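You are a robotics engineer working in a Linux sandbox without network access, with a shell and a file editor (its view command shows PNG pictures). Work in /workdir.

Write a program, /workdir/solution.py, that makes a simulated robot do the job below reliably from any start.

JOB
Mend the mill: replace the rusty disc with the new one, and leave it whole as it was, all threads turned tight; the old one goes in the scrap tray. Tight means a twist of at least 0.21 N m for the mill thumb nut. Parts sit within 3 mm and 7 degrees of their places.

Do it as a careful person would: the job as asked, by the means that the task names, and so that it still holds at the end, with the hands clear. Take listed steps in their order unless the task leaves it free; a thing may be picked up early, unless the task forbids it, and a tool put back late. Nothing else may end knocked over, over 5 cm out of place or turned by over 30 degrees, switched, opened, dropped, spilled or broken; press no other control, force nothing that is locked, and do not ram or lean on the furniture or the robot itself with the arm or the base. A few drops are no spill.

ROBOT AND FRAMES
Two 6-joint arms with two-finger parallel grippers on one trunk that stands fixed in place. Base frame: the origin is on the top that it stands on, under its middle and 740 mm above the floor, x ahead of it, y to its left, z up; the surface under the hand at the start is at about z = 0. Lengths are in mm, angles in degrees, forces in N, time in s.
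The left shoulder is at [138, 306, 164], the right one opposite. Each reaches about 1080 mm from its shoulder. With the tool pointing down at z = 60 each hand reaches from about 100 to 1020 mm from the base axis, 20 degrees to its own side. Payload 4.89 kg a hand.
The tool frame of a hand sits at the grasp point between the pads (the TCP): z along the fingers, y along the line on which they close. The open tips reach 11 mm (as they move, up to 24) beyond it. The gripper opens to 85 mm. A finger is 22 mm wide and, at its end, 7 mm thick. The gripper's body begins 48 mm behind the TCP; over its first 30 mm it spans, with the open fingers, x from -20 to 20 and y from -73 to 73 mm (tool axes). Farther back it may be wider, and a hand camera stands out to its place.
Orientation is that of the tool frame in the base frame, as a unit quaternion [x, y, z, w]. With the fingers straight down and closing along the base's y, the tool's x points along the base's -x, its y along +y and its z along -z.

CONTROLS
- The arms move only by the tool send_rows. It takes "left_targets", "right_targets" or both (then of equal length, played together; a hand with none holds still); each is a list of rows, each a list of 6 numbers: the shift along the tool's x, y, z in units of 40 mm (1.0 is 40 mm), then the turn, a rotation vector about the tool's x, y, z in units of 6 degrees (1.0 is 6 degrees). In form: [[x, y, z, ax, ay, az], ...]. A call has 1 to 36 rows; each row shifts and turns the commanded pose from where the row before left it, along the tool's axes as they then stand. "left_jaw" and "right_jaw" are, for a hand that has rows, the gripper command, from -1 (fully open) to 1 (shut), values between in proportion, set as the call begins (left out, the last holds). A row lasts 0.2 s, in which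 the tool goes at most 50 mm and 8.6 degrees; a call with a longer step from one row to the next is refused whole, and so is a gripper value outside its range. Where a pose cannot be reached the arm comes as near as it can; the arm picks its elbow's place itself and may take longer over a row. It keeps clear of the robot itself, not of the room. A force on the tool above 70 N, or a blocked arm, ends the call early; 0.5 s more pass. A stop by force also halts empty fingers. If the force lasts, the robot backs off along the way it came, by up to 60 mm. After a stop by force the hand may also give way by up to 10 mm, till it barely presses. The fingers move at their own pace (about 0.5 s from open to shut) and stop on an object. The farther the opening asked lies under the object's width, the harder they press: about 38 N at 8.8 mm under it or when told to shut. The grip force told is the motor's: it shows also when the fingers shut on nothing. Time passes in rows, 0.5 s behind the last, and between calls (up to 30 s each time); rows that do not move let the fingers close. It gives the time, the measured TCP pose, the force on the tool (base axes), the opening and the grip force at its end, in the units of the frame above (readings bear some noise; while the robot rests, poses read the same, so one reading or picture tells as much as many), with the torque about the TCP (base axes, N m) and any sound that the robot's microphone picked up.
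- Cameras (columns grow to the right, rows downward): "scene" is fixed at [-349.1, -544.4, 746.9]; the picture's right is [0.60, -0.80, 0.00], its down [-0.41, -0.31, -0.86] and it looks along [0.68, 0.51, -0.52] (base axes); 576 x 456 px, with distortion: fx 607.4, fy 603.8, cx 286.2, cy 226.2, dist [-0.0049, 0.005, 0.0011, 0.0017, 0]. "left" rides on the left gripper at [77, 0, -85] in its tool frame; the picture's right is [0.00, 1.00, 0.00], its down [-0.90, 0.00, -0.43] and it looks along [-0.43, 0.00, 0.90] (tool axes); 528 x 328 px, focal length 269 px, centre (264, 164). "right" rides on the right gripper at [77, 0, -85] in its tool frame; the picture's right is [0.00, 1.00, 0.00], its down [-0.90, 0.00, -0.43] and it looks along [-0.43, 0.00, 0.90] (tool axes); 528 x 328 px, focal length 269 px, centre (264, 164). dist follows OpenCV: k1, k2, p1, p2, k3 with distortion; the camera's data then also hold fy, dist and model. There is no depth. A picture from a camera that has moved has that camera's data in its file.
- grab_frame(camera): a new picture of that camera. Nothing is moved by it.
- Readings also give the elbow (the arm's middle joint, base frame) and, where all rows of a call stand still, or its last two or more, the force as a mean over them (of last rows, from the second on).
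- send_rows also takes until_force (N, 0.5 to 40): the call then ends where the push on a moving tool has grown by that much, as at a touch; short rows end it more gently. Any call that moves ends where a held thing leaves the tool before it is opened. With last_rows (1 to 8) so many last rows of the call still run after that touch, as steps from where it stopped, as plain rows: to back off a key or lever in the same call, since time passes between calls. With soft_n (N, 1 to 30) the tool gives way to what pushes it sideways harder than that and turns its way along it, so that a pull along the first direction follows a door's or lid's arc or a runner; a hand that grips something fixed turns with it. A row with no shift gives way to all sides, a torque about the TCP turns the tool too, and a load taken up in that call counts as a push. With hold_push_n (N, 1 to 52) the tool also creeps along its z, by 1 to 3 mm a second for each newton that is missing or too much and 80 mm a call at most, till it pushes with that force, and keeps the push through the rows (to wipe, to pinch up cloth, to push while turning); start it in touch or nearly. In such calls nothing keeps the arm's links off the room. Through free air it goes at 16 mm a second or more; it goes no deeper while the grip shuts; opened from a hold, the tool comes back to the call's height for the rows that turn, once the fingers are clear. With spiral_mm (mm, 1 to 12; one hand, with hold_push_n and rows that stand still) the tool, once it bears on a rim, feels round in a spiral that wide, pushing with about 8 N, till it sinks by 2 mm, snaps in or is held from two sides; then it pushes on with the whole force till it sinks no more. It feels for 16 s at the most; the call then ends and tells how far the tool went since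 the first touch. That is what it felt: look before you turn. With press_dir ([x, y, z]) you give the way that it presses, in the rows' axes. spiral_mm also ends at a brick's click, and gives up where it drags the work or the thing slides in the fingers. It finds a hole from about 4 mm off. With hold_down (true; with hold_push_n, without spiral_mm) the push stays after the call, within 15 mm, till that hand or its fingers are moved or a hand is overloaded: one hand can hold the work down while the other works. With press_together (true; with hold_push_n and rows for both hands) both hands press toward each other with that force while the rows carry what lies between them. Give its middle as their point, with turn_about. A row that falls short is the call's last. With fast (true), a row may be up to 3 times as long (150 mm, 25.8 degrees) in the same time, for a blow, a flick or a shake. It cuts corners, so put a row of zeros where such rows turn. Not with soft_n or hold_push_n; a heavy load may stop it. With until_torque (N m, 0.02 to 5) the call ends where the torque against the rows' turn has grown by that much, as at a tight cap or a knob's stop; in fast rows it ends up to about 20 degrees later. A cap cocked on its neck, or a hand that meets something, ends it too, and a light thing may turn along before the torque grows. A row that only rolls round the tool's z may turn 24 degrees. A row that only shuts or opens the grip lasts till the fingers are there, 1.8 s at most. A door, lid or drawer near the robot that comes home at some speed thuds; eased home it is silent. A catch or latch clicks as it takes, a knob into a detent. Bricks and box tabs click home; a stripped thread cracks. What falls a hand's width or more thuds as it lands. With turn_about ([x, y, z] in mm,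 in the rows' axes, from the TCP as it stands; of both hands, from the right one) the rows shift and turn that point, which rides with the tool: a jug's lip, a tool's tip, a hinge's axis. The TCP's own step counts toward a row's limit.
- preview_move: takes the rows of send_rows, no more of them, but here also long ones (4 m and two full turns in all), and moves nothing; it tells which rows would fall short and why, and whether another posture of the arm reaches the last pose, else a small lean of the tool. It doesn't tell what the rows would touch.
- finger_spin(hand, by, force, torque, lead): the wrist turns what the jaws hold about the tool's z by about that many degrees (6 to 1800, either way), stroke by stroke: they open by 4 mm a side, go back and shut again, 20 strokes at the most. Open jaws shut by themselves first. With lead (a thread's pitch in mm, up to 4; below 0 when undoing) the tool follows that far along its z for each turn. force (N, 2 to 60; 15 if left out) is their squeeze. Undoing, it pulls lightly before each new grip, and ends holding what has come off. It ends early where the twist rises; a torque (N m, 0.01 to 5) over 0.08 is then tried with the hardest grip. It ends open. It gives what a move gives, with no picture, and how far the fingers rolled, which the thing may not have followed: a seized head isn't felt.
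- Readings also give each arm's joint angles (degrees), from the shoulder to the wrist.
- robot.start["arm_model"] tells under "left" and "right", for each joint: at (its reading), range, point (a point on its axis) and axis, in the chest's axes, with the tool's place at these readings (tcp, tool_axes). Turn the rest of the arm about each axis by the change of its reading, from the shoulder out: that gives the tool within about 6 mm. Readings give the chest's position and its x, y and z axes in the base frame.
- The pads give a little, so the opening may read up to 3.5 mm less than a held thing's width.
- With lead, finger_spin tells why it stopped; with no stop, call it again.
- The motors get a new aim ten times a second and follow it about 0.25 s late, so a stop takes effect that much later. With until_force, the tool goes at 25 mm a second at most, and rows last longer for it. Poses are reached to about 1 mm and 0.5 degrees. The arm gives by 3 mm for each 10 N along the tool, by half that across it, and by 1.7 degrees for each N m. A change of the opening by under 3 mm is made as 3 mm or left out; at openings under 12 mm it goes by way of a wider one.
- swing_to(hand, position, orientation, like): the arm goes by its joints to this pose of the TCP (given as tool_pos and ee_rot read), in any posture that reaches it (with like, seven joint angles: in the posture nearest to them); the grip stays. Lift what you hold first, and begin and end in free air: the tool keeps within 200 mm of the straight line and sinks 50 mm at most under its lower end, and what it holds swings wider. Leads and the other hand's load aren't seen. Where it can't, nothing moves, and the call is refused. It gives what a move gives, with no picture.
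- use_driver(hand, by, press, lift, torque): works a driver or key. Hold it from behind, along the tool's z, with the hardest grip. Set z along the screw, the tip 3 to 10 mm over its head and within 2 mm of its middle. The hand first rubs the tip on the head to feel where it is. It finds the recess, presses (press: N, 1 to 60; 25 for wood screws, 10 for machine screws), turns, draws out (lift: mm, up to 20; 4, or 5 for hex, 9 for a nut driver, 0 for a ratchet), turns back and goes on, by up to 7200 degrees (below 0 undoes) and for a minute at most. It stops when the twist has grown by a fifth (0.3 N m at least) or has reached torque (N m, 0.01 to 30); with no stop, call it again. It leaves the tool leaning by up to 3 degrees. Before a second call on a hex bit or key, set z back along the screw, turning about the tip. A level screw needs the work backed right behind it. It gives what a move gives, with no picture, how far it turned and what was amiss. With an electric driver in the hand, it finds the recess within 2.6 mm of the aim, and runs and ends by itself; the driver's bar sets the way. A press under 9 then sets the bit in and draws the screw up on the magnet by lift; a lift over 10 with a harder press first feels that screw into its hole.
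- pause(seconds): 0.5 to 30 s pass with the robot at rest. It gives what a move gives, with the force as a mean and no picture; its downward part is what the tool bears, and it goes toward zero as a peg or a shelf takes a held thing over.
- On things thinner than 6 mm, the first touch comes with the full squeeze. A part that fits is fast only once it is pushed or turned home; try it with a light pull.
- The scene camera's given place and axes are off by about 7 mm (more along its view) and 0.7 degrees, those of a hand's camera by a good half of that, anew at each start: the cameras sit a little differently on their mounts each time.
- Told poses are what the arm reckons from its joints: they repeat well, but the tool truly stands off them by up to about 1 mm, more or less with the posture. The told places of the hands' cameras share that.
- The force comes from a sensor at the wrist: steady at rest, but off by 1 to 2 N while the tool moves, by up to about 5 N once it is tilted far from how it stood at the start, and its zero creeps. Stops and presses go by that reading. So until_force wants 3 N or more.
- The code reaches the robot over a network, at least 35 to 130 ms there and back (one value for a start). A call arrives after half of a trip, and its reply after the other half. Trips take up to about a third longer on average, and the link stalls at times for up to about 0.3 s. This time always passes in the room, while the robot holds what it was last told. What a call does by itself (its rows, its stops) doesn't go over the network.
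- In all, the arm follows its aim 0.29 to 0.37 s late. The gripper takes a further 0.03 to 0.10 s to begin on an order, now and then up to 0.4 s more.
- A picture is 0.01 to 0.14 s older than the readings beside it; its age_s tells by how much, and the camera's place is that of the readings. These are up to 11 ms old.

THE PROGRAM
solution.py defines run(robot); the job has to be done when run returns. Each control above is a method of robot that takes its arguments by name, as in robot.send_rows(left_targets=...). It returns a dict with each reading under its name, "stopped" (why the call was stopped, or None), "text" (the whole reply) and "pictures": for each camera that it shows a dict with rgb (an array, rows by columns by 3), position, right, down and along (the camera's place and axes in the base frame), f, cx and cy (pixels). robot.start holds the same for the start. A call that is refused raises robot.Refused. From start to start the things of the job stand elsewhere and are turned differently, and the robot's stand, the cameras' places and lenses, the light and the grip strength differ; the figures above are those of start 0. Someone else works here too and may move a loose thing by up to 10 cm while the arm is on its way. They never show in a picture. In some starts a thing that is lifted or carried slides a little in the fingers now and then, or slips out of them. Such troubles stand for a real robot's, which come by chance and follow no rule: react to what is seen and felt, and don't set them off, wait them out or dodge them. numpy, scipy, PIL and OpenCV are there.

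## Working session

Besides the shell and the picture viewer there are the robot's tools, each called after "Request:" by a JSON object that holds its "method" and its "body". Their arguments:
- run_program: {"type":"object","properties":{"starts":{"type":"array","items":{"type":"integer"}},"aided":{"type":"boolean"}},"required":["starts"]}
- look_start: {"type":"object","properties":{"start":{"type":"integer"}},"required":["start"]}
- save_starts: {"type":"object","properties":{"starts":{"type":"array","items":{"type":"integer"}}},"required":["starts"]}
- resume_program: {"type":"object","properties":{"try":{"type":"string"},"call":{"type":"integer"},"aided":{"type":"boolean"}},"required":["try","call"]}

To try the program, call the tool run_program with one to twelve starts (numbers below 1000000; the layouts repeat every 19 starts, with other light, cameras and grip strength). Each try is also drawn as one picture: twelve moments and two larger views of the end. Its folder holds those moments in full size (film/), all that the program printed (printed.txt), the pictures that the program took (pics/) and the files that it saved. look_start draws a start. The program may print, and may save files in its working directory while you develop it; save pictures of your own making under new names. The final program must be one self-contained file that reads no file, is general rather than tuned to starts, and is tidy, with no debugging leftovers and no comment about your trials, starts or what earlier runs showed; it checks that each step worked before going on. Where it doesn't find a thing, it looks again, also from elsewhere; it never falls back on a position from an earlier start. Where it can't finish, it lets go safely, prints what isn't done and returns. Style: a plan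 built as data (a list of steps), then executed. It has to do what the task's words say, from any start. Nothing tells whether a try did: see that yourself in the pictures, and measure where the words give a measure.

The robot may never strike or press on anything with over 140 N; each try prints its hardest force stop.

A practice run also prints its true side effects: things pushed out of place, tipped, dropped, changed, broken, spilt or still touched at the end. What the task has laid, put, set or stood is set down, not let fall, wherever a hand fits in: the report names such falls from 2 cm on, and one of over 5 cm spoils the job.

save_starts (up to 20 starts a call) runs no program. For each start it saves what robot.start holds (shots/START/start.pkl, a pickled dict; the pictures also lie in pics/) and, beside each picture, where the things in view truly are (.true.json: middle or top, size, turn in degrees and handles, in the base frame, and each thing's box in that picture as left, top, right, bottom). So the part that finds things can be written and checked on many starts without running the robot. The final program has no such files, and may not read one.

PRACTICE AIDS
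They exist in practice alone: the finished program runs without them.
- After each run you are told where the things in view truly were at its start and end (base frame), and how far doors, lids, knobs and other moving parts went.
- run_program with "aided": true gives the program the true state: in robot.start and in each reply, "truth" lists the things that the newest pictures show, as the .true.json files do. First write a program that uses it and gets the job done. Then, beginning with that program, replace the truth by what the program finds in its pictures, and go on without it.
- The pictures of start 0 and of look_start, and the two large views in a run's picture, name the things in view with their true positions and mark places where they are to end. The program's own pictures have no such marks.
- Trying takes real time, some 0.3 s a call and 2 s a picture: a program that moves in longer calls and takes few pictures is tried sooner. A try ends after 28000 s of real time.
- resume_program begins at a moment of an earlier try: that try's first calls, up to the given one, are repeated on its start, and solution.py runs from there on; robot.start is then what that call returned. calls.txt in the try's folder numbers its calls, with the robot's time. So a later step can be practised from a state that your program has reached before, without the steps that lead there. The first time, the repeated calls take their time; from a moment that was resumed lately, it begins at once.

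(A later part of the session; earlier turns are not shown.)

```bash
cd /workdir && cat src/*.py > solution.py && python3 -c "import ast;ast.parse(open('solution.py').read())" && cat dev/log.py dev/tumble.py dev/exp_job.py dev/exp_fall.py dev/res.py dev/ed.py dev/crops.py
```

```text
# ---- development only
import pickle, sys
NAMES = {'thumb nut':'mill thumb nut','crank':'mill crank','hopper':'corn hopper','auger':'feed auger','runner':'mill runner','rusty disc':'rusty disc','new disc':'new disc','scrap tray':'scrap tray','mill':'corn hopper'}
class Tap:
    def __init__(s, robot):
        s.r = robot; s.start = robot.start; s.Refused = robot.Refused; s.n = 0; s.k = 0; s.f = open('log.txt','w',buffering=1); s.truth = {}; s.seen = {}; s.m = None; s.last = robot.start
        s.keep(robot.start)
    def keep(s, r):
        s.seen = {t['name']: t for t in r.get('truth') or []}; s.truth.update(s.seen)
    def __getattr__(s, name):
        def call(**k):
            who = []; f = sys._getframe(1)
            while f and len(who) < 4:
                if f.f_code.co_name not in ('wrapped', '<genexpr>', 'follow'): who.append(f.f_code.co_name)
                f = f.f_back
            s.n += 1
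            r = getattr(s.r, name)(**k)
            if name == 'grab_frame':
                s.keep(r); s.k += 1; p = dict(r['pictures'][k['camera']]); m = s.m
                p['rgb'] = cv2.imencode('.png', p['rgb'][:, :, ::-1])[1].tobytes()
                held = getattr(m.held, 'name', None)
                pickle.dump(dict(pic=p, truth=r.get('truth'), pos=m.arm.pos, rot=m.arm.rot, width=m.arm.width, held=held, who=who, step=s.step_, call=s.n,
                                 grip=m.grip and (m.grip.offset, m.grip.yaw, m.grip.lean), mount=m.mount, mill=m.mill and (m.mill.pos, m.mill.turn),
                                 lying={q.name: (l.pos, l.turn) for q, l in m.lying.items()}), open('p%03d.pkl' % s.k, 'wb'))
                o = ''
                if held and NAMES[held] in s.seen:
                    t = true_place(held, s.seen); e = m.grip.place(m.arm.pose)
                    o = 'HELD %s off %s turn %.1f tilt %s' % (held, np.round(about_z(-m.arm.pose.yaw) @ (t.pos - e.pos), 1), nearest(t.turn - e.turn, 0, m.held.period), s.seen[NAMES[held]]['tilt'])
                print(s.n, 'PIC p%03d' % s.k, who[1:3], o, file=s.f)
            elif name != 'preview_move':
                h = 'right' if 'right_targets' in k else 'left'; R = Rotation.from_quat(r[h+'_ee_rot']).as_matrix(); s.last = r
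                ex = {a: b for a, b in r.items() if not a.startswith(('left_', 'right_', 'chest', 'pictures', 'truth', 'text', 'arm_model', 't', 'stopped')) and 'allow' not in a}
                st = (r['stopped'] or '').replace('(left hand)', '').replace('the force on the tool changed by as much as was asked', 'FORCE').replace('; the commanded pose is now the measured one', '')
                if who[1] != 'look' or st or ex: print(s.n, 't%.0f' % r['t'], '<'.join(who[1:]), r[h+'_tool_pos'], 'yaw %.1f tilt %.1f' % (math.degrees(math.atan2(-R[0,1], R[1,1])), math.degrees(math.acos(min(1, -R[2,2])))), 'F', r[h+'_contact_force'], 'T', r[h+'_torque'][2], 'w', r[h+'_width'], st[:160], ex or '', file=s.f)
            elif 'every row is in reach' not in r['text']: print(s.n, 'preview', who[2:], r['text'][:140].replace('\n',' '), file=s.f)
            return r
        return call
    step_ = ''
def true_place(name, truth):
    t = truth[NAMES[name]]; turn = t['yaw'] + 90; p = vec(*t['centre'][:2], t['foot_top_z'][0])
    if name == 'crank': p = p + about_z(turn) @ vec(0, 39.75)
    return Place(p, turn)
TAP = []
def note(text):
    if TAP: print('   #', text, file=TAP[0].f)
_init = Mender.__init__
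def init(self, robot): _init(self, robot); robot.m = self
Mender.__init__ = init
_succeeds = succeeds
def succeeds(mender, title, step, *a):
    TAP[0].step_ = title; note('STEP ' + title)
    def wrapped(*a):
        try: step(*a)
        except Trouble as t: note('TROUBLE %s' % t); raise
    return _succeeds(mender, title, wrapped, *a)
_locate = locate
def locate(picture, part, near, reach, depth_step=0):
    p, q = _locate(picture, part, near, reach, depth_step)
    if TAP and sys._getframe(1).f_code.co_name not in ('calibrate', 'fit_at'):
        s = TAP[0]; o = ''
        if NAMES[part.name] in s.truth:
            t = true_place(part.name, s.truth) if not part.tips_to else Place(vec(*s.truth[NAMES[part.name]]['centre'][:2]) - part.middle(p) + p.pos, p.turn); o = 'err %s %.1f tilt %s%s' % (np.round(p.pos - t.pos, 1), nearest(p.turn - t.turn, 0, part.period), s.truth[NAMES[part.name]]['tilt'], '' if NAMES[part.name] in s.seen else ' (not in view)')
        k = s.m.lying.get(part)
        note('LOCATE %s%s q %.2f at %s %.0f reach %d %s %s' % (part.name, ' form%d' % FALLEN.index(part) if part.tips_to else '', q, np.round(p.pos[:2], 1), p.turn, reach, 'known %.1f %.1f' % (apart(k.pos, p.pos), nearest(p.turn - k.turn, 0, part.period)) if k else '', o))
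    return p, q
_calibrate = calibrate
def calibrate(*a):
    r = _calibrate(*a); note('CALIBRATE mount %s mill %s %.1f misfit %.2f' % (np.round(r[0], 1), np.round(r[1].pos[:2], 1), r[1].turn, r[2])); return r
_slide_of = slide_of
def slide_of(*a):
    r = _slide_of(*a); note('SLIDE %s %.1f' % (a[1].name, r)); return r
def _spy(name):
    old = getattr(Mender, name)
    def wrapped(self, *a, **k):
        r = old(self, *a, **k); note('%s %s' % (name.upper(), (np.round(r.pos - self.mill.pos)[:2], round(r.turn)) if isinstance(r, Place) else r and (r[0].yaw, r[0].lean, 'tip' if r[0].tipped else '', round(r[1].yaw)))); return r
    setattr(Mender, name, wrapped)
_spy('free_spot'); _spy('best_grip')
_run = run
def run(robot): TAP[:] = [Tap(robot)]; _run(TAP[0])
from crops import *
from multiprocessing import Pool
import time, math
from scipy.spatial.transform import Rotation
vec,UP,ring=L.vec,L.UP,L.ring
def drum(*sections,y=0): return np.vstack([ring(r,z,16,y=y)[:,:3] for r,z in sections])
def block(x,ys,zs): return L.lattice((-x,x),ys,zs)
METAL=L.BARE_METAL
SOLID={
 'thumb nut':[(L.DARK,drum((15.3,5.5),(15.3,18))),(L.BRASS,drum((8.5,0),(8.5,5.5)))],
 'crank':[(L.TAN,drum((9,10),(13,22),(13,38),(8,52),y=-80)),(L.RED,drum((14.5,0),(14.5,18))),(L.RED,block(8,(-88,-12),(0,10)))],
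 'hopper':[(METAL,drum((28,48),(58,84),(58,100))),(METAL,drum((42,0),(42,36),(28,47))),(L.DARK,block(4,(58,80),(80,100))),(L.DARK,block(4,(-80,-58),(80,100)))],
 'auger':[(METAL,drum((13.5,0),(14,40),(12,62),(8,66),(8,75)))],
 'runner':[(L.DARK,drum((28,0),(28,16))),(L.DARK,drum((9,16),(9,25)))],
 'rusty disc':[(L.RUST,drum((28,0),(28,16))),(L.RUST,block(4.7,(27,37),(0,11))),(L.RUST,block(4.7,(-37,-27),(0,11)))],
}
SOLID['new disc']=[(L.STEEL,p) for _,p in SOLID['rusty disc']]
OTHERS=[L.GREEN,L.YELLOW,L.RED,L.TAN,L.RUST,L.DARK,L.STEEL]
def unlikeness(colours,tint): return np.sqrt(np.min([(((colours-m)/s)**2).sum(-1) for m,s in np.float32(tint)],axis=0))
def share(P,tint):
    skip=[tint]+([L.DARK,L.STEEL] if tint is METAL else [L.YELLOW,L.TAN] if tint is L.BRASS else [L.RUST] if tint in(L.RED,L.TAN) else [])
    rest=unlikeness(P.colour,sum((t for t in OTHERS if t not in skip),[])); own=unlikeness(P.colour,tint)
    return np.float32(rest/(rest+own))
DIRS=ring(1,0,12)[:,:2].astype(np.float32)
def sample(m,u): return cv2.remap(m,u.reshape(len(u),-1,2).astype(np.float32),None,cv2.INTER_LINEAR,borderMode=cv2.BORDER_CONSTANT,borderValue=.3)
def score(views,solid,pos,rot,band):
    total=0
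    for P,maps in views:
        w=band*P.focal/P.local(pos)[:,2,None,None]
        us=[P.project(pos[:,None]+pts@rot.transpose(0,2,1)).astype(np.float32) for _,pts in solid]
        ext=[u@DIRS.T for u in us]; hs=[x.max(1,keepdims=True) for x in ext]
        got=0; length=0
        for k,(u,x,m) in enumerate(zip(us,ext,maps)):
            c=np.take_along_axis(u,x.argmax(1)[...,None],1); side=np.roll(c,-1,1)-c
            ln=np.linalg.norm(side,axis=-1); out=side[...,::-1]*np.float32((1,-1))/(ln[...,None]+1e-6)
            mid=c.mean(1,keepdims=True)
            for s in (.25,.75):
                e=c+s*side+GROW*out; free=ln*np.all([(e@DIRS.T>h).any(-1) for j,h in enumerate(hs) if j!=k]+[ln>0],axis=0)
                v=(1-MID)*sample(m,e-w*out)+MID*sample(m,(2*e+mid)/3)-sample(m,e+w*out)
                got=got+(v*free).sum(1); length=length+free.sum(1)
        total=total+got/length
    return total/len(views)
GROW=.7; MID=.3
def fit(pics,name,near,top):
    solid=SOLID[name]; allp=np.vstack([p for _,p in solid]); mid=(allp.min(0)+allp.max(0))/2; solid=[(t,p-mid) for t,p in solid]; allp=allp-mid
    views=[(P,[share(P,t) for t,_ in solid]) for P in pics]; rng=np.random.default_rng(0); size=np.linalg.norm(allp,axis=1).max()
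    key=solid[0][1]; kc=key.mean(0); kr=np.linalg.norm(key-kc,axis=1).max()
    spots=near+L.lattice(np.arange(-60,61,5),np.arange(-60,61,5),np.arange(5,top,5)); s=0
    for P,maps in views:
        def round_(r): return sample(maps[0],P.project(spots[:,None]+r*ring(1,0,12)[:,:3]@P.axes.T)).mean(1)
        s=s+round_(.3*kr)-round_(1.2*kr)
    best=spots[np.argsort(-s)[:100]]
    N=12000; rot=Rotation.random(N,random_state=0); pos=best[rng.integers(len(best),size=N)]+rng.normal(0,2,(N,3))-rot.apply(kc)
    def rate(pos,rot,band):
        R=rot.as_matrix(); low=pos[:,2]+(R[:,2]@allp.T).min(1)
        return score(views,solid,pos,R,band)-.004*np.minimum(np.abs(low),10)
    sc=rate(pos,rot,size/8); keep=np.argsort(-sc)[:120]; pos,rot=pos[keep],rot[keep]
    for k,(n,spread) in enumerate([(120,1)]*3+[(50,.6)]*4+[(16,.35)]*5+[(5,.15)]*6):
        M=25 if n>20 else 60; pos,rot=pos[:n],rot[:n]; idx=np.repeat(np.arange(n),M); noise=rng.normal(0,spread,(n*M,6)); noise[::M]=0
        p=pos[idx]+noise[:,:3]*size/8; r=Rotation.from_rotvec(noise[:,3:]*.25)*rot[idx]
        sc=rate(p,r,max(2,spread*size/8)).reshape(n,M); b=sc.argmax(1)+M*np.arange(n); b=b[np.argsort(-sc.max(1))]; pos,rot=p[b],r[b]
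    R=rot[0].as_matrix(); return pos[0],R,sc.max(),solid
def job(item):
    (run,step),fs=item; name=step[6:].rsplit(' ',1)[0]; ds=[load(f) for f in fs]; t=ds[-1]['T'].get(L.NAMES[name])
    if not t or t['centre'][2]<5 or (run[-2:],name) in(('65','new disc'),('68','new disc'),('70','new disc')) or len(sys.argv)>1 and name not in sys.argv[1:]: return
    c=np.array(t['centre']); t0=time.time(); pics=[L.Picture(d['pic'],d['mount']) for d in ds]
    pos,R,q,solid=fit(pics,name,vec(c[0]+15,c[1]-20),190 if name in('crank','hopper') else 70)
    tilt=math.degrees(math.acos(np.clip(R[2,2],-1,1))); d,P=ds[0],pics[0]; big=overlay(d,P,None,None)
    for _,p in solid: cv2.polylines(big,[cv2.convexHull(np.int32(P.project(pos+p@R.T)*2+1))],True,(255,0,255),1)
    im=crop(d,P,c,max(t['size'])*.5+12,big,160); cv2.putText(im,'%s %d/%d q%.2f'%(run[-2:],tilt,t['tilt'],q),(3,12),0,.45,(0,255,255),1)
    return name,'%s %-10s n%d tilt %3d/%3d err %s q %.2f %.0fs'%(run[-2:],name,len(fs),tilt,t['tilt'],np.round(pos-c).astype(int),q,time.time()-t0),im,abs(tilt-t['tilt'])>12 or np.linalg.norm(pos-c)>6
if __name__=='__main__':
    with Pool(2) as pool: Rs=sorted([r for r in pool.map(job,list(sets().items())) if r],key=lambda r:r[0])
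    for r in Rs:
        if r[3]: print(r[1])
    print(sum(r[3] for r in Rs),'bad of',len(Rs)); sheet([r[2] for r in Rs],10)


# ---- experiment: the whole job with forced drops along the real routes
X = dict(done=set(), rng=None, open=None)
_travel = Mender.travel
def xtravel(m, target):
    arm = m.arm; s = TAP[0]
    if X['rng'] is None: X['rng'] = np.random.default_rng(int(m.robot.start['pictures']['left']['rgb'].sum()) + SEED)
    rng = X['rng']
    if m.held and s.step_ not in X['done']:
        X['done'].add(s.step_)
        if rng.random() < CHANCE.get(m.held.name, 0):
            rise = SPINDLE_TOP + 12 - m.underside() if m.over_spindle() else 0
            if rise > 0: arm.feel(arm.aim.raised(rise), 30, step=5)
            way = spaced([arm.aim, *m.route(target)], 5)
            ks = [k for k, p in enumerate(way) if ZONE[0] <= apart(m.grip.place(p).pos, m.mill.pos) < ZONE[1] and m.grip.place(p).pos[2] > 30]
            if ks:
                k = int(rng.choice(ks)); arm.follow(spaced([arm.aim, *way[:k + 1]], STRIDE))
                note('XDROP %s from z %.0f at %s' % (m.held.name, m.underside(), np.round(m.grip.place(arm.pose).pos - m.mill.pos)[:2]))
                arm.least_width = 0; X['open'] = (m.held.name, s.n)
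                arm.follow(spaced([arm.aim, *way[k:k + 6]], STRIDE), left_jaw=1 - 2 * min(85, arm.width + 7) / 85)
                arm.trust_readings(); m.look()
                t = s.seen.get(NAMES[m.held.name]); note('XREST %s' % (t and (np.round(t['centre'] - m.mill.pos).tolist(), t['tilt']),))
                raise Trouble('forced drop')
    _travel(m, target)
Mender.travel = xtravel
_succeeds2 = succeeds
def succeeds(m, title, *a):
    ok = _succeeds2(m, title, *a); s = TAP[0]
    if X['open']:
        t = s.truth[NAMES[X['open'][0]]]
        note('XRESULT %s calls %d' % ('ok' if ok else 'FAILED', s.n - X['open'][1]) + ('' if ok else ' at %s tilt %s' % (np.round(t['centre'] - m.mill.pos), t['tilt']))); X['open'] = None
    return ok
_run2 = run
def run(robot): X.update(done=set(), rng=None, open=None); _run2(robot)
def print(*a, **k):
    import builtins
    if k: builtins.print(*a, **k)
ATTEMPTS = 5
SEED = 0
ZONE = (0, 130)
CHANCE = {'thumb nut': .15, 'crank': .25, 'hopper': .4, 'auger': .5, 'runner': .6, 'rusty disc': .7, 'new disc': .7}
PLAN = PLAN[:-2]


# ---- experiment: forced drops and recovery
def drop_on_way(m, target, rng, lo=0.0, hi=1.0):
    arm = m.arm; part = m.held
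    rise = SPINDLE_TOP + 12 - m.underside() if m.over_spindle() else 0
    if rise > 0: arm.feel(arm.aim.raised(rise), 30, step=5)
    way = m.route(target); k = int(min(len(way) - 2, rng.uniform(lo, hi) * len(way)))
    if k > 0: arm.follow(way[:k])
    arm.least_width = 0
    arm.follow(way[max(k, 0):k + 2], left_jaw=1 - 2 * min(85, arm.width + 7) / 85)
    note('XDROP %s from z %.0f at %s' % (part.name, m.underside(), np.round(arm.pos - m.mill.pos)[:2]))
    arm.move(arm.aim.raised(25)); m.recover()
def xfetch(m, part):
    t0 = m.robot.n; first = [None]
    for a in range(4):
        try:
            if part in m.mounted: m.lay_aside(part)
            m.fetch(part); note('XRESULT %s ok attempts %d calls %d' % (part.name, a + 1, m.robot.n - t0)); return True
        except Trouble as t:
            note('TROUBLE %s' % t); m.recover()
    t = m.robot.truth[NAMES[part.name]]
    note('XRESULT %s FAILED at %s tilt %s' % (part.name, np.round(t['centre'] - m.mill.pos), t['tilt'])); return False
def xpart(m, part, cycles):
    rng = m.rng
    m.pick(part)
    if not cycles: m.set_down(m.free_spot()); return
    for c in range(cycles):
        if c == 0 and part in NEAR: drop_on_way(m, m.grip.pose(m.free_spot()).raised(40), rng, 0, 0.6)
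        else:
            spot = m.free_spot(m.mill.pos + vec(rng.uniform(120, 260), rng.uniform(50, 330)))
            m.travel(m.grip.pose(spot).raised(150))
            drop_on_way(m, replace(m.arm.aim, pos=m.arm.aim.pos + about_z(rng.uniform(0, 360)) @ vec(29, 0, -70)), rng, 0, 0.1)
        if not xfetch(m, part): return
    m.set_down(m.free_spot())
def xinit(m): m.rng = np.random.default_rng(int(m.robot.start['pictures']['left']['rgb'].sum()))
ATTEMPTS = 2
NEAR = (AUGER,)
CYCLES = ((NUT, 2), (CRANK, 3), (HOPPER, 0), (AUGER, 3))
PLAN = PLAN[:5] + [('x', xinit)] + [('drop ' + p.name, xpart, p, c) for p, c in CYCLES]
import sys,glob,re
for f in sorted(glob.glob('/workdir/runs/%s*/log.txt'%sys.argv[1])):
    cur=''; last=''
    for l in open(f):
        l=l.strip()
        if ' PIC ' in l: pic=l.split()[2]
        if '# XDROP' in l: cur=f.split('/')[-2][4:].replace('start','')+' '+l[8:].replace('from ','')
        elif cur and '# XREST' in l: cur+=' '+pic+' '+l[8:].replace('.0','')
        elif cur and 'BEST_GRIP' in l: cur+=' ['+re.sub(r"[()' ]|np\.\w+",'',l.split('BEST_GRIP')[1]).rsplit(',',1)[0].replace('.0','').strip(',')+']'
        elif '# TROUBLE' in l and 'forced' not in l:
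            t=l[10:44].replace('the ',''); cur+=' !'+(t if t!=last else ''); last=t
        elif 'XRESULT' in l: print(cur[:260],'=>',' '.join(l.split()[2:])); cur=''; last=''
        elif '# STEP' in l and 'z ' not in cur: cur=''
    if cur: print(cur[:300])
def sub(path, *pairs):
    path='/workdir/'+path; s=open(path).read()
    for a,b in pairs:
        if isinstance(a,tuple): a=s[s.index(a[0]):s.index(a[1],s.index(a[0]))] if a[1] else s[s.index(a[0]):]
        assert s.count(a)==1,(path,a,s.count(a))
        s=s.replace(a,b)
    open(path,'w').write(s)
from show import *
import sys
def sets(pattern='027*'):
    out={}
    for f in sorted(glob.glob('/workdir/runs/%s/p*.pkl'%pattern)):
        d=pickle.load(open(f,'rb'))
        if d['step'].startswith('views'): out.setdefault((f.split('/')[-2],d['step']),[]).append(f)
    return out
def crop(d,P,c,r,im=None,size=200):
    big=overlay(d,P,None,None) if im is None else im; u=P.project(c); R=2*r*P.focal/P.local(c)[2]; k=size/2/R
    return cv2.warpAffine(big,np.array([[k,0,size/2-k*2*u[0]],[0,k,size/2-k*2*u[1]]]),(size,size))
if __name__=='__main__':
    ims=[]; sizes={}
    for (run,step),fs in sets().items():
        name=step[6:].rsplit(' ',1)[0]
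        for f in fs[:1]:
            d=load(f); t=d['T'].get(L.NAMES[name])
            if not t or t['tilt']<5: continue
            sizes[name]=t['size']; P=L.Picture(d['pic'],d['mount'])
            im=crop(d,P,np.array(t['centre']),max(t['size'])*.5+12); cv2.putText(im,'%s %s %d'%(run[-2:],name[:6],t['tilt']),(3,14),0,.5,(0,255,255),1); ims.append((name,im))
    print(sizes); ims.sort(key=lambda x:x[0]); sheet([i for _,i in ims],8)
```

Request:
{"method": "run_program", "body": {"starts": [72,73,74,75,76,77,78,79,80,81,82,83]}}

```text
start 72: the program ran to its end; ended at 724 s after 427 calls; force stops 0; side effects: none; picture: runs/028_start72/film.png
truly, at the start (base frame, mm): new disc middle [230.0, -221.0, 8.0], turned -101.0 degrees; mill runner middle [220.0, -60.0, 74.0], turned -90.0 degrees; feed auger middle [220.0, -60.0, 115.0], turned -90.0 degrees; corn hopper middle [220.0, -60.0, 89.0], turned -90.0 degrees; mill crank middle [220.0, -100.0, 170.0], turned -90.0 degrees; mill thumb nut middle [220.0, -60.0, 171.0], turned -90.0 degrees; corn mill leaflet middle [406.0, -337.0, 133.0], turned -88.0 degrees
truly, at the end (base frame, mm): new disc middle [220.0, -59.0, 54.0], turned -91.0 degrees; mill runner middle [220.0, -61.0, 74.0], turned -90.0 degrees; feed auger middle [220.0, -60.0, 115.0], turned -90.0 degrees; corn hopper middle [220.0, -60.0, 89.0], turned -90.0 degrees; mill crank middle [220.0, -99.0, 170.0], turned -90.0 degrees; mill thumb nut middle [220.0, -60.0, 171.0], turned 154.0 degrees; rusty disc middle [280.0, 239.0, 12.0], turned 180.0 degrees; scrap top [280.0, 240.0, 4.0], turned -90.0 degrees; scrap tray middle [280.0, 240.0, 13.0], turned -90.0 degrees
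The mill is mended.

start 73: the program ran to its end; ended at 734 s after 419 calls; force stops 0; side effects: none; picture: runs/028_start73/film.png
truly, at the start (base frame, mm): new disc middle [222.0, -44.0, 8.0], turned -95.0 degrees; mill runner middle [320.0, 140.0, 74.0], turned -90.0 degrees; feed auger middle [320.0, 140.0, 115.0], turned -90.0 degrees; corn hopper middle [320.0, 140.0, 89.0], turned -90.0 degrees; mill crank middle [320.0, 100.0, 170.0], turned -90.0 degrees; mill thumb nut middle [320.0, 140.0, 171.0], turned -90.0 degrees; scrap top [380.0, 440.0, 4.0], turned -90.0 degrees; corn mill leaflet middle [548.0, -142.0, 133.0], turned -74.0 degrees; scrap tray middle [380.0, 440.0, 13.0], turned -90.0 degrees
truly, at the end (base frame, mm): new disc middle [320.0, 141.0, 54.0], turned 90.0 degrees; mill runner middle [320.0, 140.0, 74.0], turned -90.0 degrees; feed auger middle [320.0, 140.0, 115.0], turned -90.0 degrees; corn hopper middle [321.0, 140.0, 89.0], turned -89.0 degrees; mill crank middle [320.0, 101.0, 170.0], turned -91.0 degrees; mill thumb nut middle [320.0, 140.0, 171.0], turned -171.0 degrees; rusty disc middle [381.0, 442.0, 12.0], turned 180.0 degrees; scrap top [380.0, 440.0, 4.0], turned -90.0 degrees
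The mill is mended.

start 74: the program ran to its end; ended at 676 s after 404 calls; force stops 0; side effects: none; picture: runs/028_start74/film.png
truly, at the start (base frame, mm): new disc middle [337.0, -46.0, 8.0], turned 37.0 degrees; mill runner middle [420.0, 90.0, 74.0], turned -90.0 degrees; feed auger middle [420.0, 90.0, 115.0], turned -90.0 degrees; corn hopper middle [420.0, 90.0, 89.0], turned -90.0 degrees; mill crank middle [420.0, 50.0, 170.0], turned -90.0 degrees; mill thumb nut middle [420.0, 90.0, 171.0], turned -90.0 degrees; scrap top [480.0, 390.0, 4.0], turned -90.0 degrees; corn mill leaflet middle [717.0, -231.0, 133.0], turned -93.0 degrees; scrap tray middle [480.0, 390.0, 13.0], turned -90.0 degrees
truly, at the end (base frame, mm): new disc middle [420.0, 91.0, 54.0], turned -90.0 degrees; mill runner middle [420.0, 90.0, 74.0], turned -90.0 degrees; feed auger middle [420.0, 90.0, 115.0], turned -90.0 degrees; corn hopper middle [420.0, 89.0, 89.0], turned -90.0 degrees; mill crank middle [420.0, 51.0, 170.0], turned -91.0 degrees; mill thumb nut middle [420.0, 90.0, 171.0], turned 102.0 degrees; rusty disc middle [481.0, 389.0, 12.0], turned 0.0 degrees; scrap top [480.0, 390.0, 4.0], turned -90.0 degrees
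The mill is mended.

start 75: the program ran to its end; ended at 697 s after 421 calls; force stops 0; side effects: none; picture: runs/028_start75/film.png
truly, at the start (base frame, mm): new disc middle [338.0, -88.0, 8.0], turned -15.0 degrees; mill runner middle [420.0, 90.0, 74.0], turned -90.0 degrees; feed auger middle [420.0, 90.0, 115.0], turned -90.0 degrees; corn hopper middle [420.0, 90.0, 89.0], turned -90.0 degrees; mill crank middle [420.0, 50.0, 170.0], turned -90.0 degrees; mill thumb nut middle [420.0, 90.0, 171.0], turned -90.0 degrees; scrap top [480.0, 390.0, 4.0], turned -90.0 degrees; scrap tray middle [480.0, 390.0, 13.0], turned -90.0 degrees
truly, at the end (base frame, mm): new disc middle [420.0, 91.0, 54.0], turned -90.0 degrees; mill runner middle [420.0, 89.0, 74.0], turned -90.0 degrees; feed auger middle [420.0, 90.0, 115.0], turned -91.0 degrees; corn hopper middle [421.0, 90.0, 89.0], turned -90.0 degrees; mill crank middle [419.0, 51.0, 170.0], turned -91.0 degrees; mill thumb nut middle [420.0, 90.0, 171.0], turned 156.0 degrees; rusty disc middle [480.0, 390.0, 12.0], turned 5.0 degrees; scrap top [480.0, 390.0, 4.0], turned -90.0 degrees
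The mill is mended.

start 76: the program ran to its end; ended at 674 s after 415 calls; force stops 0; side effects: none; picture: runs/028_start76/film.png
truly, at the start (base frame, mm): new disc middle [207.0, -25.0, 8.0], turned -167.0 degrees; feed auger middle [320.0, 90.0, 115.0], turned -90.0 degrees; corn hopper middle [320.0, 90.0, 89.0], turned -90.0 degrees; mill crank middle [320.0, 50.0, 170.0], turned -90.0 degrees; mill thumb nut middle [320.0, 90.0, 171.0], turned -90.0 degrees; scrap top [380.0, 390.0, 4.0], turned -90.0 degrees; scrap tray middle [380.0, 390.0, 13.0], turned -90.0 degrees; corn mill leaflet middle [507.0, -264.0, 133.0], turned -102.0 degrees
truly, at the end (base frame, mm): new disc middle [320.0, 91.0, 54.0], turned 90.0 degrees; mill runner middle [320.0, 90.0, 74.0], turned -90.0 degrees; feed auger middle [320.0, 90.0, 115.0], turned -90.0 degrees; corn hopper middle [320.0, 90.0, 89.0], turned -90.0 degrees; mill crank middle [320.0, 51.0, 170.0], turned -90.0 degrees; mill thumb nut middle [320.0, 90.0, 171.0], turned 120.0 degrees; rusty disc middle [380.0, 391.0, 12.0], turned 180.0 degrees; scrap top [380.0, 390.0, 4.0], turned -90.0 degrees; scrap tray middle [380.0, 390.0, 13.0], turned -90.0 degrees
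The mill is mended.

start 77: the program ran to its end; ended at 715 s after 431 calls; force stops 0; side effects: none; picture: runs/028_start77/film.png
truly, at the start (base frame, mm): new disc middle [244.0, -193.0, 8.0], turned -52.0 degrees; mill runner middle [270.0, 40.0, 74.0], turned -90.0 degrees; feed auger middle [270.0, 40.0, 115.0], turned -90.0 degrees; corn hopper middle [270.0, 40.0, 89.0], turned -90.0 degrees; mill crank middle [270.0, 0.0, 170.0], turned -90.0 degrees; mill thumb nut middle [270.0, 40.0, 171.0], turned -90.0 degrees; scrap top [330.0, 340.0, 4.0], turned -90.0 degrees; corn mill leaflet middle [551.0, -181.0, 133.0], turned -96.0 degrees
truly, at the end (base frame, mm): new disc middle [270.0, 40.0, 54.0], turned -90.0 degrees; mill runner middle [270.0, 39.0, 74.0], turned -90.0 degrees; feed auger middle [270.0, 40.0, 115.0], turned -90.0 degrees; corn hopper middle [271.0, 39.0, 89.0], turned -89.0 degrees; mill crank middle [270.0, 1.0, 170.0], turned -91.0 degrees; mill thumb nut middle [270.0, 40.0, 171.0], turned 160.0 degrees; rusty disc middle [330.0, 340.0, 12.0], turned 180.0 degrees; scrap top [330.0, 340.0, 4.0], turned -90.0 degrees; scrap tray middle [330.0, 340.0, 13.0], turned -90.0 degrees
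The mill is mended.

start 78: the program ran to its end; ended at 722 s after 431 calls; force stops 0; side effects: none; picture: runs/028_start78/film.png
truly, at the start (base frame, mm): new disc middle [271.0, -240.0, 8.0], turned -38.0 degrees; feed auger middle [270.0, -110.0, 115.0], turned -90.0 degrees; corn hopper middle [270.0, -110.0, 89.0], turned -90.0 degrees; mill crank middle [270.0, -150.0, 170.0], turned -90.0 degrees; mill thumb nut middle [270.0, -110.0, 171.0], turned -90.0 degrees; scrap top [330.0, 190.0, 4.0], turned -90.0 degrees; corn mill leaflet middle [484.0, -380.0, 133.0], turned -91.0 degrees; scrap tray middle [330.0, 190.0, 13.0], turned -90.0 degrees
truly, at the end (base frame, mm): new disc middle [270.0, -109.0, 54.0], turned -89.0 degrees; mill runner middle [270.0, -110.0, 74.0], turned -90.0 degrees; feed auger middle [270.0, -110.0, 115.0], turned -90.0 degrees; corn hopper middle [271.0, -109.0, 89.0], turned -90.0 degrees; mill crank middle [269.0, -149.0, 170.0], turned -92.0 degrees; mill thumb nut middle [270.0, -110.0, 171.0], turned 152.0 degrees; rusty disc middle [331.0, 192.0, 12.0], turned 180.0 degrees; scrap top [330.0, 190.0, 4.0], turned -90.0 degrees; scrap tray middle [330.0, 190.0, 13.0], turned -90.0 degrees
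The mill is mended.

start 79: the program ran to its end; ended at 811 s after 478 calls; force stops 0; side effects: none; picture: runs/028_start79/film.png
truly, at the start (base frame, mm): new disc middle [323.0, -214.0, 8.0], turned -131.0 degrees; mill runner middle [220.0, -60.0, 74.0], turned -90.0 degrees; feed auger middle [220.0, -60.0, 115.0], turned -90.0 degrees; corn hopper middle [220.0, -60.0, 89.0], turned -90.0 degrees; mill crank middle [220.0, -100.0, 170.0], turned -90.0 degrees; mill thumb nut middle [220.0, -60.0, 171.0], turned -90.0 degrees; scrap top [280.0, 240.0, 4.0], turned -90.0 degrees; corn mill leaflet middle [506.0, -371.0, 133.0], turned -85.0 degrees
truly, at the end (base frame, mm): new disc middle [220.0, -60.0, 54.0], turned -91.0 degrees; mill runner middle [220.0, -60.0, 74.0], turned -90.0 degrees; feed auger middle [220.0, -60.0, 115.0], turned -90.0 degrees; corn hopper middle [220.0, -60.0, 89.0], turned -90.0 degrees; mill crank middle [221.0, -99.0, 170.0], turned -89.0 degrees; mill thumb nut middle [220.0, -60.0, 171.0], turned 162.0 degrees; rusty disc middle [280.0, 240.0, 12.0], turned -180.0 degrees; scrap top [280.0, 240.0, 4.0], turned -90.0 degrees; scrap tray middle [280.0, 240.0, 13.0], turned -90.0 degrees
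Could not put on the new disc: the fingers did not get the new disc.
Could not put on the runner: the runner sits turned.
The mill is mended.

start 80: the program ran to its end; ended at 699 s after 438 calls; force stops 0; side effects: none; picture: runs/028_start80/film.png
truly, at the start (base frame, mm): new disc middle [182.0, -217.0, 8.0], turned 33.0 degrees; mill runner middle [220.0, -60.0, 74.0], turned -90.0 degrees; feed auger middle [220.0, -60.0, 115.0], turned -90.0 degrees; corn hopper middle [220.0, -60.0, 89.0], turned -90.0 degrees; mill crank middle [220.0, -100.0, 170.0], turned -90.0 degrees; mill thumb nut middle [220.0, -60.0, 171.0], turned -90.0 degrees; scrap top [280.0, 240.0, 4.0], turned -90.0 degrees; corn mill leaflet middle [452.0, -319.0, 133.0], turned -109.0 degrees
truly, at the end (base frame, mm): new disc middle [219.0, -60.0, 54.0], turned -90.0 degrees; mill runner middle [220.0, -60.0, 74.0], turned -89.0 degrees; feed auger middle [220.0, -60.0, 115.0], turned -90.0 degrees; corn hopper middle [220.0, -59.0, 89.0], turned -90.0 degrees; mill crank middle [220.0, -99.0, 170.0], turned -90.0 degrees; mill thumb nut middle [220.0, -60.0, 171.0], turned 163.0 degrees; rusty disc middle [283.0, 239.0, 12.0], turned 180.0 degrees; scrap top [280.0, 240.0, 4.0], turned -90.0 degrees; scrap tray middle [280.0, 240.0, 13.0], turned -90.0 degrees
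Could not put on the new disc: the part slipped out of the fingers.
The mill is mended.

start 81: the program ran to its end; ended at 806 s after 468 calls; force stops 0; side effects: none; picture: runs/028_start81/film.png
truly, at the start (base frame, mm): new disc middle [365.0, -89.0, 8.0], turned -68.0 degrees; mill runner middle [370.0, 140.0, 74.0], turned -90.0 degrees; feed auger middle [370.0, 140.0, 115.0], turned -90.0 degrees; corn hopper middle [370.0, 140.0, 89.0], turned -90.0 degrees; mill crank middle [370.0, 100.0, 170.0], turned -90.0 degrees; mill thumb nut middle [370.0, 140.0, 171.0], turned -90.0 degrees; scrap top [430.0, 440.0, 4.0], turned -90.0 degrees; corn mill leaflet middle [630.0, -87.0, 133.0], turned -77.0 degrees; scrap tray middle [430.0, 440.0, 13.0], turned -90.0 degrees
truly, at the end (base frame, mm): new disc middle [370.0, 139.0, 54.0], turned -90.0 degrees; mill runner middle [371.0, 140.0, 74.0], turned -90.0 degrees; feed auger middle [370.0, 140.0, 115.0], turned -90.0 degrees; corn hopper middle [369.0, 140.0, 89.0], turned -90.0 degrees; mill crank middle [370.0, 101.0, 170.0], turned -90.0 degrees; mill thumb nut middle [370.0, 140.0, 171.0], turned -161.0 degrees; rusty disc middle [430.0, 440.0, 12.0], turned 91.0 degrees; scrap top [430.0, 440.0, 4.0], turned -90.0 degrees
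Could not put the rusty disc in the scrap tray: the part slipped out of the fingers.
The mill is mended.

start 82: the program ran to its end; ended at 822 s after 489 calls; force stops 0; side effects: none; picture: runs/028_start82/film.png
truly, at the start (base frame, mm): new disc middle [243.0, -198.0, 8.0], turned 133.0 degrees; mill runner middle [370.0, -110.0, 74.0], turned -90.0 degrees; feed auger middle [370.0, -110.0, 115.0], turned -90.0 degrees; corn hopper middle [370.0, -110.0, 89.0], turned -90.0 degrees; mill crank middle [370.0, -150.0, 170.0], turned -90.0 degrees; mill thumb nut middle [370.0, -110.0, 171.0], turned -90.0 degrees; scrap top [430.0, 190.0, 4.0], turned -90.0 degrees; corn mill leaflet middle [656.0, -369.0, 133.0], turned -83.0 degrees; scrap tray middle [430.0, 190.0, 13.0], turned -90.0 degrees
truly, at the end (base frame, mm): new disc middle [370.0, -110.0, 54.0], turned 90.0 degrees; mill runner middle [370.0, -110.0, 74.0], turned -94.0 degrees; feed auger middle [370.0, -110.0, 115.0], turned -94.0 degrees; corn hopper middle [370.0, -110.0, 89.0], turned -90.0 degrees; mill crank middle [369.0, -149.0, 170.0], turned -91.0 degrees; mill thumb nut middle [370.0, -110.0, 171.0], turned 135.0 degrees; rusty disc middle [431.0, 190.0, 12.0], turned 0.0 degrees; scrap top [430.0, 190.0, 4.0], turned -90.0 degrees; scrap tray middle [430.0, 190.0, 13.0], turned -90.0 degrees
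Could not take off the thumb nut: the part slipped out of the fingers.
Could not take off the thumb nut: the part slipped out of the fingers.
The mill is mended.

start 83: the program ran to its end; ended at 702 s after 416 calls; force stops 0; side effects: none; picture: runs/028_start83/film.png
truly, at the start (base frame, mm): new disc middle [261.0, -34.0, 8.0], turned -80.0 degrees; mill runner middle [420.0, 40.0, 74.0], turned -90.0 degrees; feed auger middle [420.0, 40.0, 115.0], turned -90.0 degrees; corn hopper middle [420.0, 40.0, 89.0], turned -90.0 degrees; mill crank middle [420.0, 0.0, 170.0], turned -90.0 degrees; mill thumb nut middle [420.0, 40.0, 171.0], turned -90.0 degrees; scrap top [480.0, 340.0, 4.0], turned -90.0 degrees; scrap tray middle [480.0, 340.0, 13.0], turned -90.0 degrees
truly, at the end (base frame, mm): new disc middle [420.0, 41.0, 54.0], turned -90.0 degrees; mill runner middle [420.0, 40.0, 74.0], turned -91.0 degrees; feed auger middle [420.0, 40.0, 115.0], turned -93.0 degrees; corn hopper middle [420.0, 41.0, 89.0], turned -89.0 degrees; mill crank middle [419.0, 1.0, 170.0], turned -91.0 degrees; mill thumb nut middle [420.0, 40.0, 171.0], turned 138.0 degrees; rusty disc middle [481.0, 341.0, 12.0], turned 0.0 degrees; scrap top [480.0, 340.0, 4.0], turned -90.0 degrees
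The mill is mended.
```

```bash
cd /workdir && cp solution.py old/solution_028.py && cat dev/slips.py && cd dev && python3 slips.py | cut -c1-200 | tail -60; ls ../runs | awk -F_ '{print $1}' | sort | uniq -c | tr '\n' ' '
```

```text
import sys,glob,re,numpy as np
for f in sorted(sum((glob.glob('/workdir/runs/%s*/log.txt'%a) for a in sys.argv[1:]),[])):
    L=open(f).read().split('\n'); mill=None; step=''
    for i,l in enumerate(L):
        if 'CALIBRATE' in l: mill=np.array(re.search(r'mill \[(.*?)\]',l).group(1).split(),float)
        if '# STEP' in l: step=l[10:]
        if 'TROUBLE' in l and ('slip' in l or 'slid' in l):
            p=next(x for x in L[i::-1] if re.match(r'\d+ t\d',x)); pos=np.array(eval(re.search(r'\[.*?\]',p).group(0)))
            nxt=next((x for x in L[i:] if 'LOCATE' in x and 'not in view' not in x),'')
            print(f.split('/')[-2],step[:24].ljust(24),l[13:40].ljust(27),p.split()[2][:28].ljust(28),np.round(pos-np.r_[mill,0]),'tilt',nxt.split('tilt')[-1])
      1 002       1 003       1 004       1 005       1 006       1 007       1 008       1 009       1 010       1 011       1 012       1 013       1 014      10 015       4 016       2 017      12 018       2 019      12 020      12 021       3 022       4 023       4 024      12 025      10 026      10 027      12 028 
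```

View /workdir/runs/028_start82/film.png

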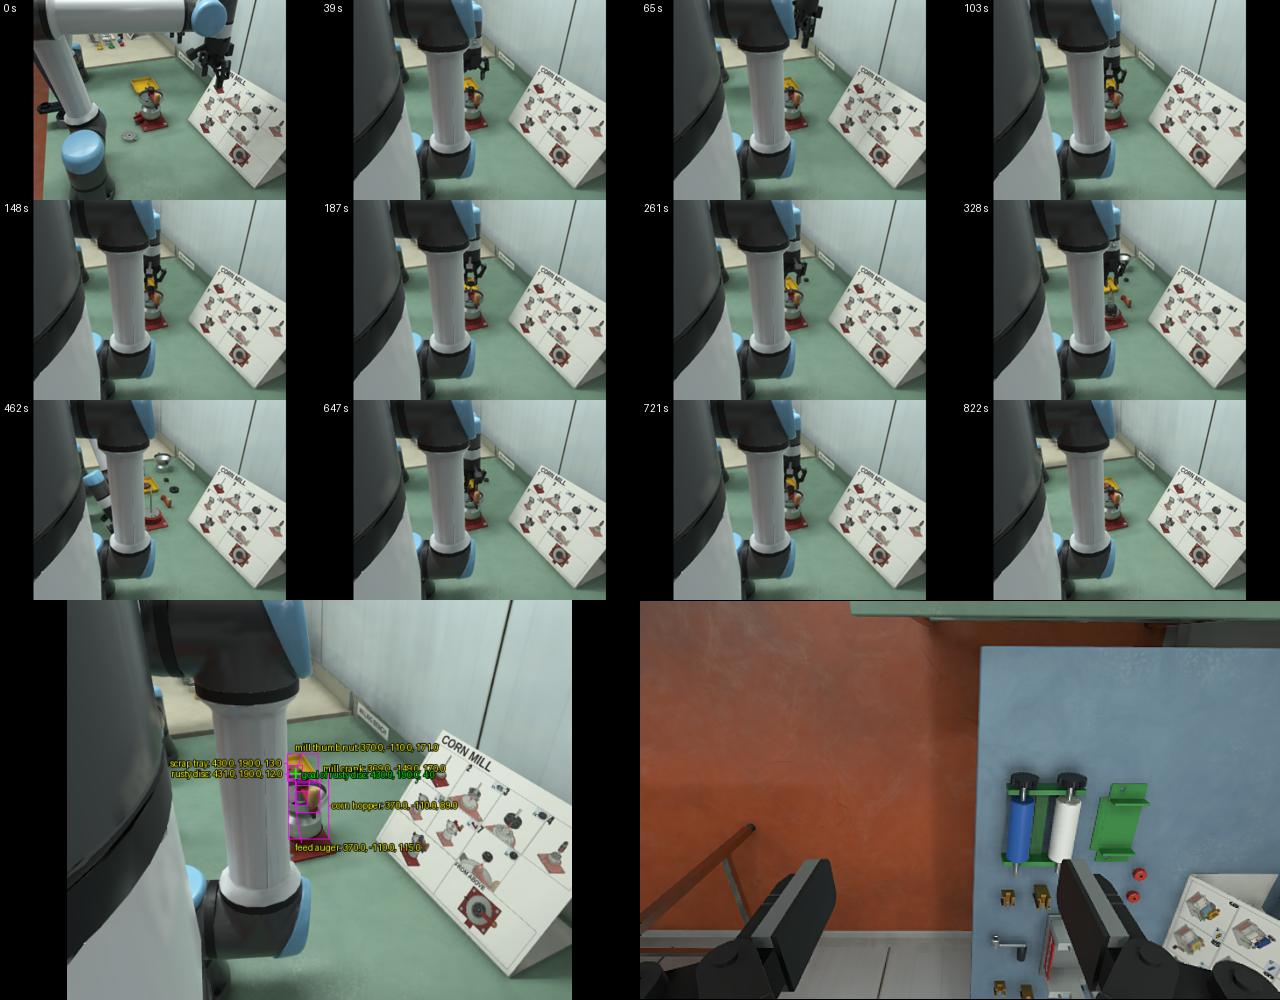

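```bash
cd /workdir/dev && python3 slips.py 015 016 017 018 019 020 021 025 | cut -c1-170; cd ../runs; for f in 028*/printed.txt; do grep -H "Could" $f; done; ls 028_start82; head -c 600 028_start82/calls.txt
```

```text
019_start3 take off the runner      the part slipped out of the move<travel<set_down         [209. 214.  74.] tilt  0
019_start3 lay the new disc ready   the part slipped out of the move<lift<pick               [ 100. -157.  168.] tilt  0
020_start19 put on the new disc      the part slipped out of the move<lift<pick               [330. 196. 314.] tilt  0
020_start21 put the rusty disc in th the part slipped out of the feel<lift<pick               [  0.   4. 109.] tilt  0
020_start21 put on the hopper        the part slipped out of the move<lift<pick               [310. 540. 211.] tilt  0
020_start22 take off the crank       the part slipped out of the move<lift<pick               [ -1.   0. 318.] tilt  13
020_start23 take off the runner      the part slipped out of the move<travel<set_down         [211. 214. 127.] tilt  0
020_start23 put on the auger         the part slipped out of the move<lift<pick               [150. 491. 195.] tilt  91
020_start33 put on the crank         the crank has slid in the f feel<thread_on<put_on        [ -0.   0. 175.] tilt  0
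020_start34 lay the new disc ready   the part slipped out of the move<lift<pick               [   9. -164.  152.] tilt  0
020_start34 lay the new disc ready   the part slipped out of the move<lift<pick               [  16. -168.  240.] tilt  0
020_start34 put on the new disc      the part slipped out of the move<lift<pick               [320. 195. 192.] tilt  0
020_start34 put on the new disc      the part slipped out of the move<lift<pick               [313. 196. 200.] tilt  0
021_start38 drop rusty disc          the part slipped out of the feel<lift<pick               [ -0.   5. 162.] tilt 
021_start40 drop crank               the part slipped out of the move<lift<pick               [132. 211. 179.] tilt  90
021_start43 drop crank               the part slipped out of the feel<lift<pick               [  0.   0. 217.] tilt 
021_start46 drop runner              the part slipped out of the move<lift<pick               [240. 223. 159.] tilt  0
025_start62 put on the hopper        the part slipped out of the move_along<travel<thread_on  [182. 431. 166.] tilt  0
025_start64 take off the hopper      the part slipped out of the move_along<travel<set_down   [241. 549. 140.] tilt  0
025_start64 take off the runner      the part slipped out of the feel<travel<set_down         [  0.   7. 113.] tilt  0
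025_start64 put on the crank         the part slipped out of the move_along<travel<set_down   [113.  68. 144.] tilt  0
028_start79/printed.txt:Could not put on the new disc: the fingers did not get the new disc.
028_start79/printed.txt:Could not put on the runner: the runner sits turned.
028_start80/printed.txt:Could not put on the new disc: the part slipped out of the fingers.
028_start81/printed.txt:Could not put the rusty disc in the scrap tray: the part slipped out of the fingers.
028_start82/printed.txt:Could not take off the thumb nut: the part slipped out of the fingers.
028_start82/printed.txt:Could not take off the thumb nut: the part slipped out of the fingers.
calls.txt
film
film.png
pics
printed.txt
solution.py
1 1.8 s send_rows
2 3.4 s send_rows
3 6.6 s send_rows
4 9.3 s send_rows
5 12.3 s send_rows
6 13.3 s send_rows
7 13.4 s grab_frame
8 17.3 s send_rows
9 18.4 s send_rows
10 18.5 s grab_frame
11 24.2 s send_rows
12 25.2 s send_rows
13 25.3 s grab_frame
14 30.4 s send_rows
15 31.4 s send_rows
16 31.8 s grab_frame
17 39.0 s send_rows
18 40.0 s send_rows
19 40.1 s grab_frame
20 44.6 s send_rows
21 45.6 s send_rows
22 45.7 s grab_frame
23 53.8 s send_rows
24 54.8 s send_rows
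25 54.9 s grab_frame
26 58.2 s send_rows
27 59.2 s send_rows
28 59.4 s grab_frame
29 64.9 s send_rows
30 65.9 s send_rows
31 66
```

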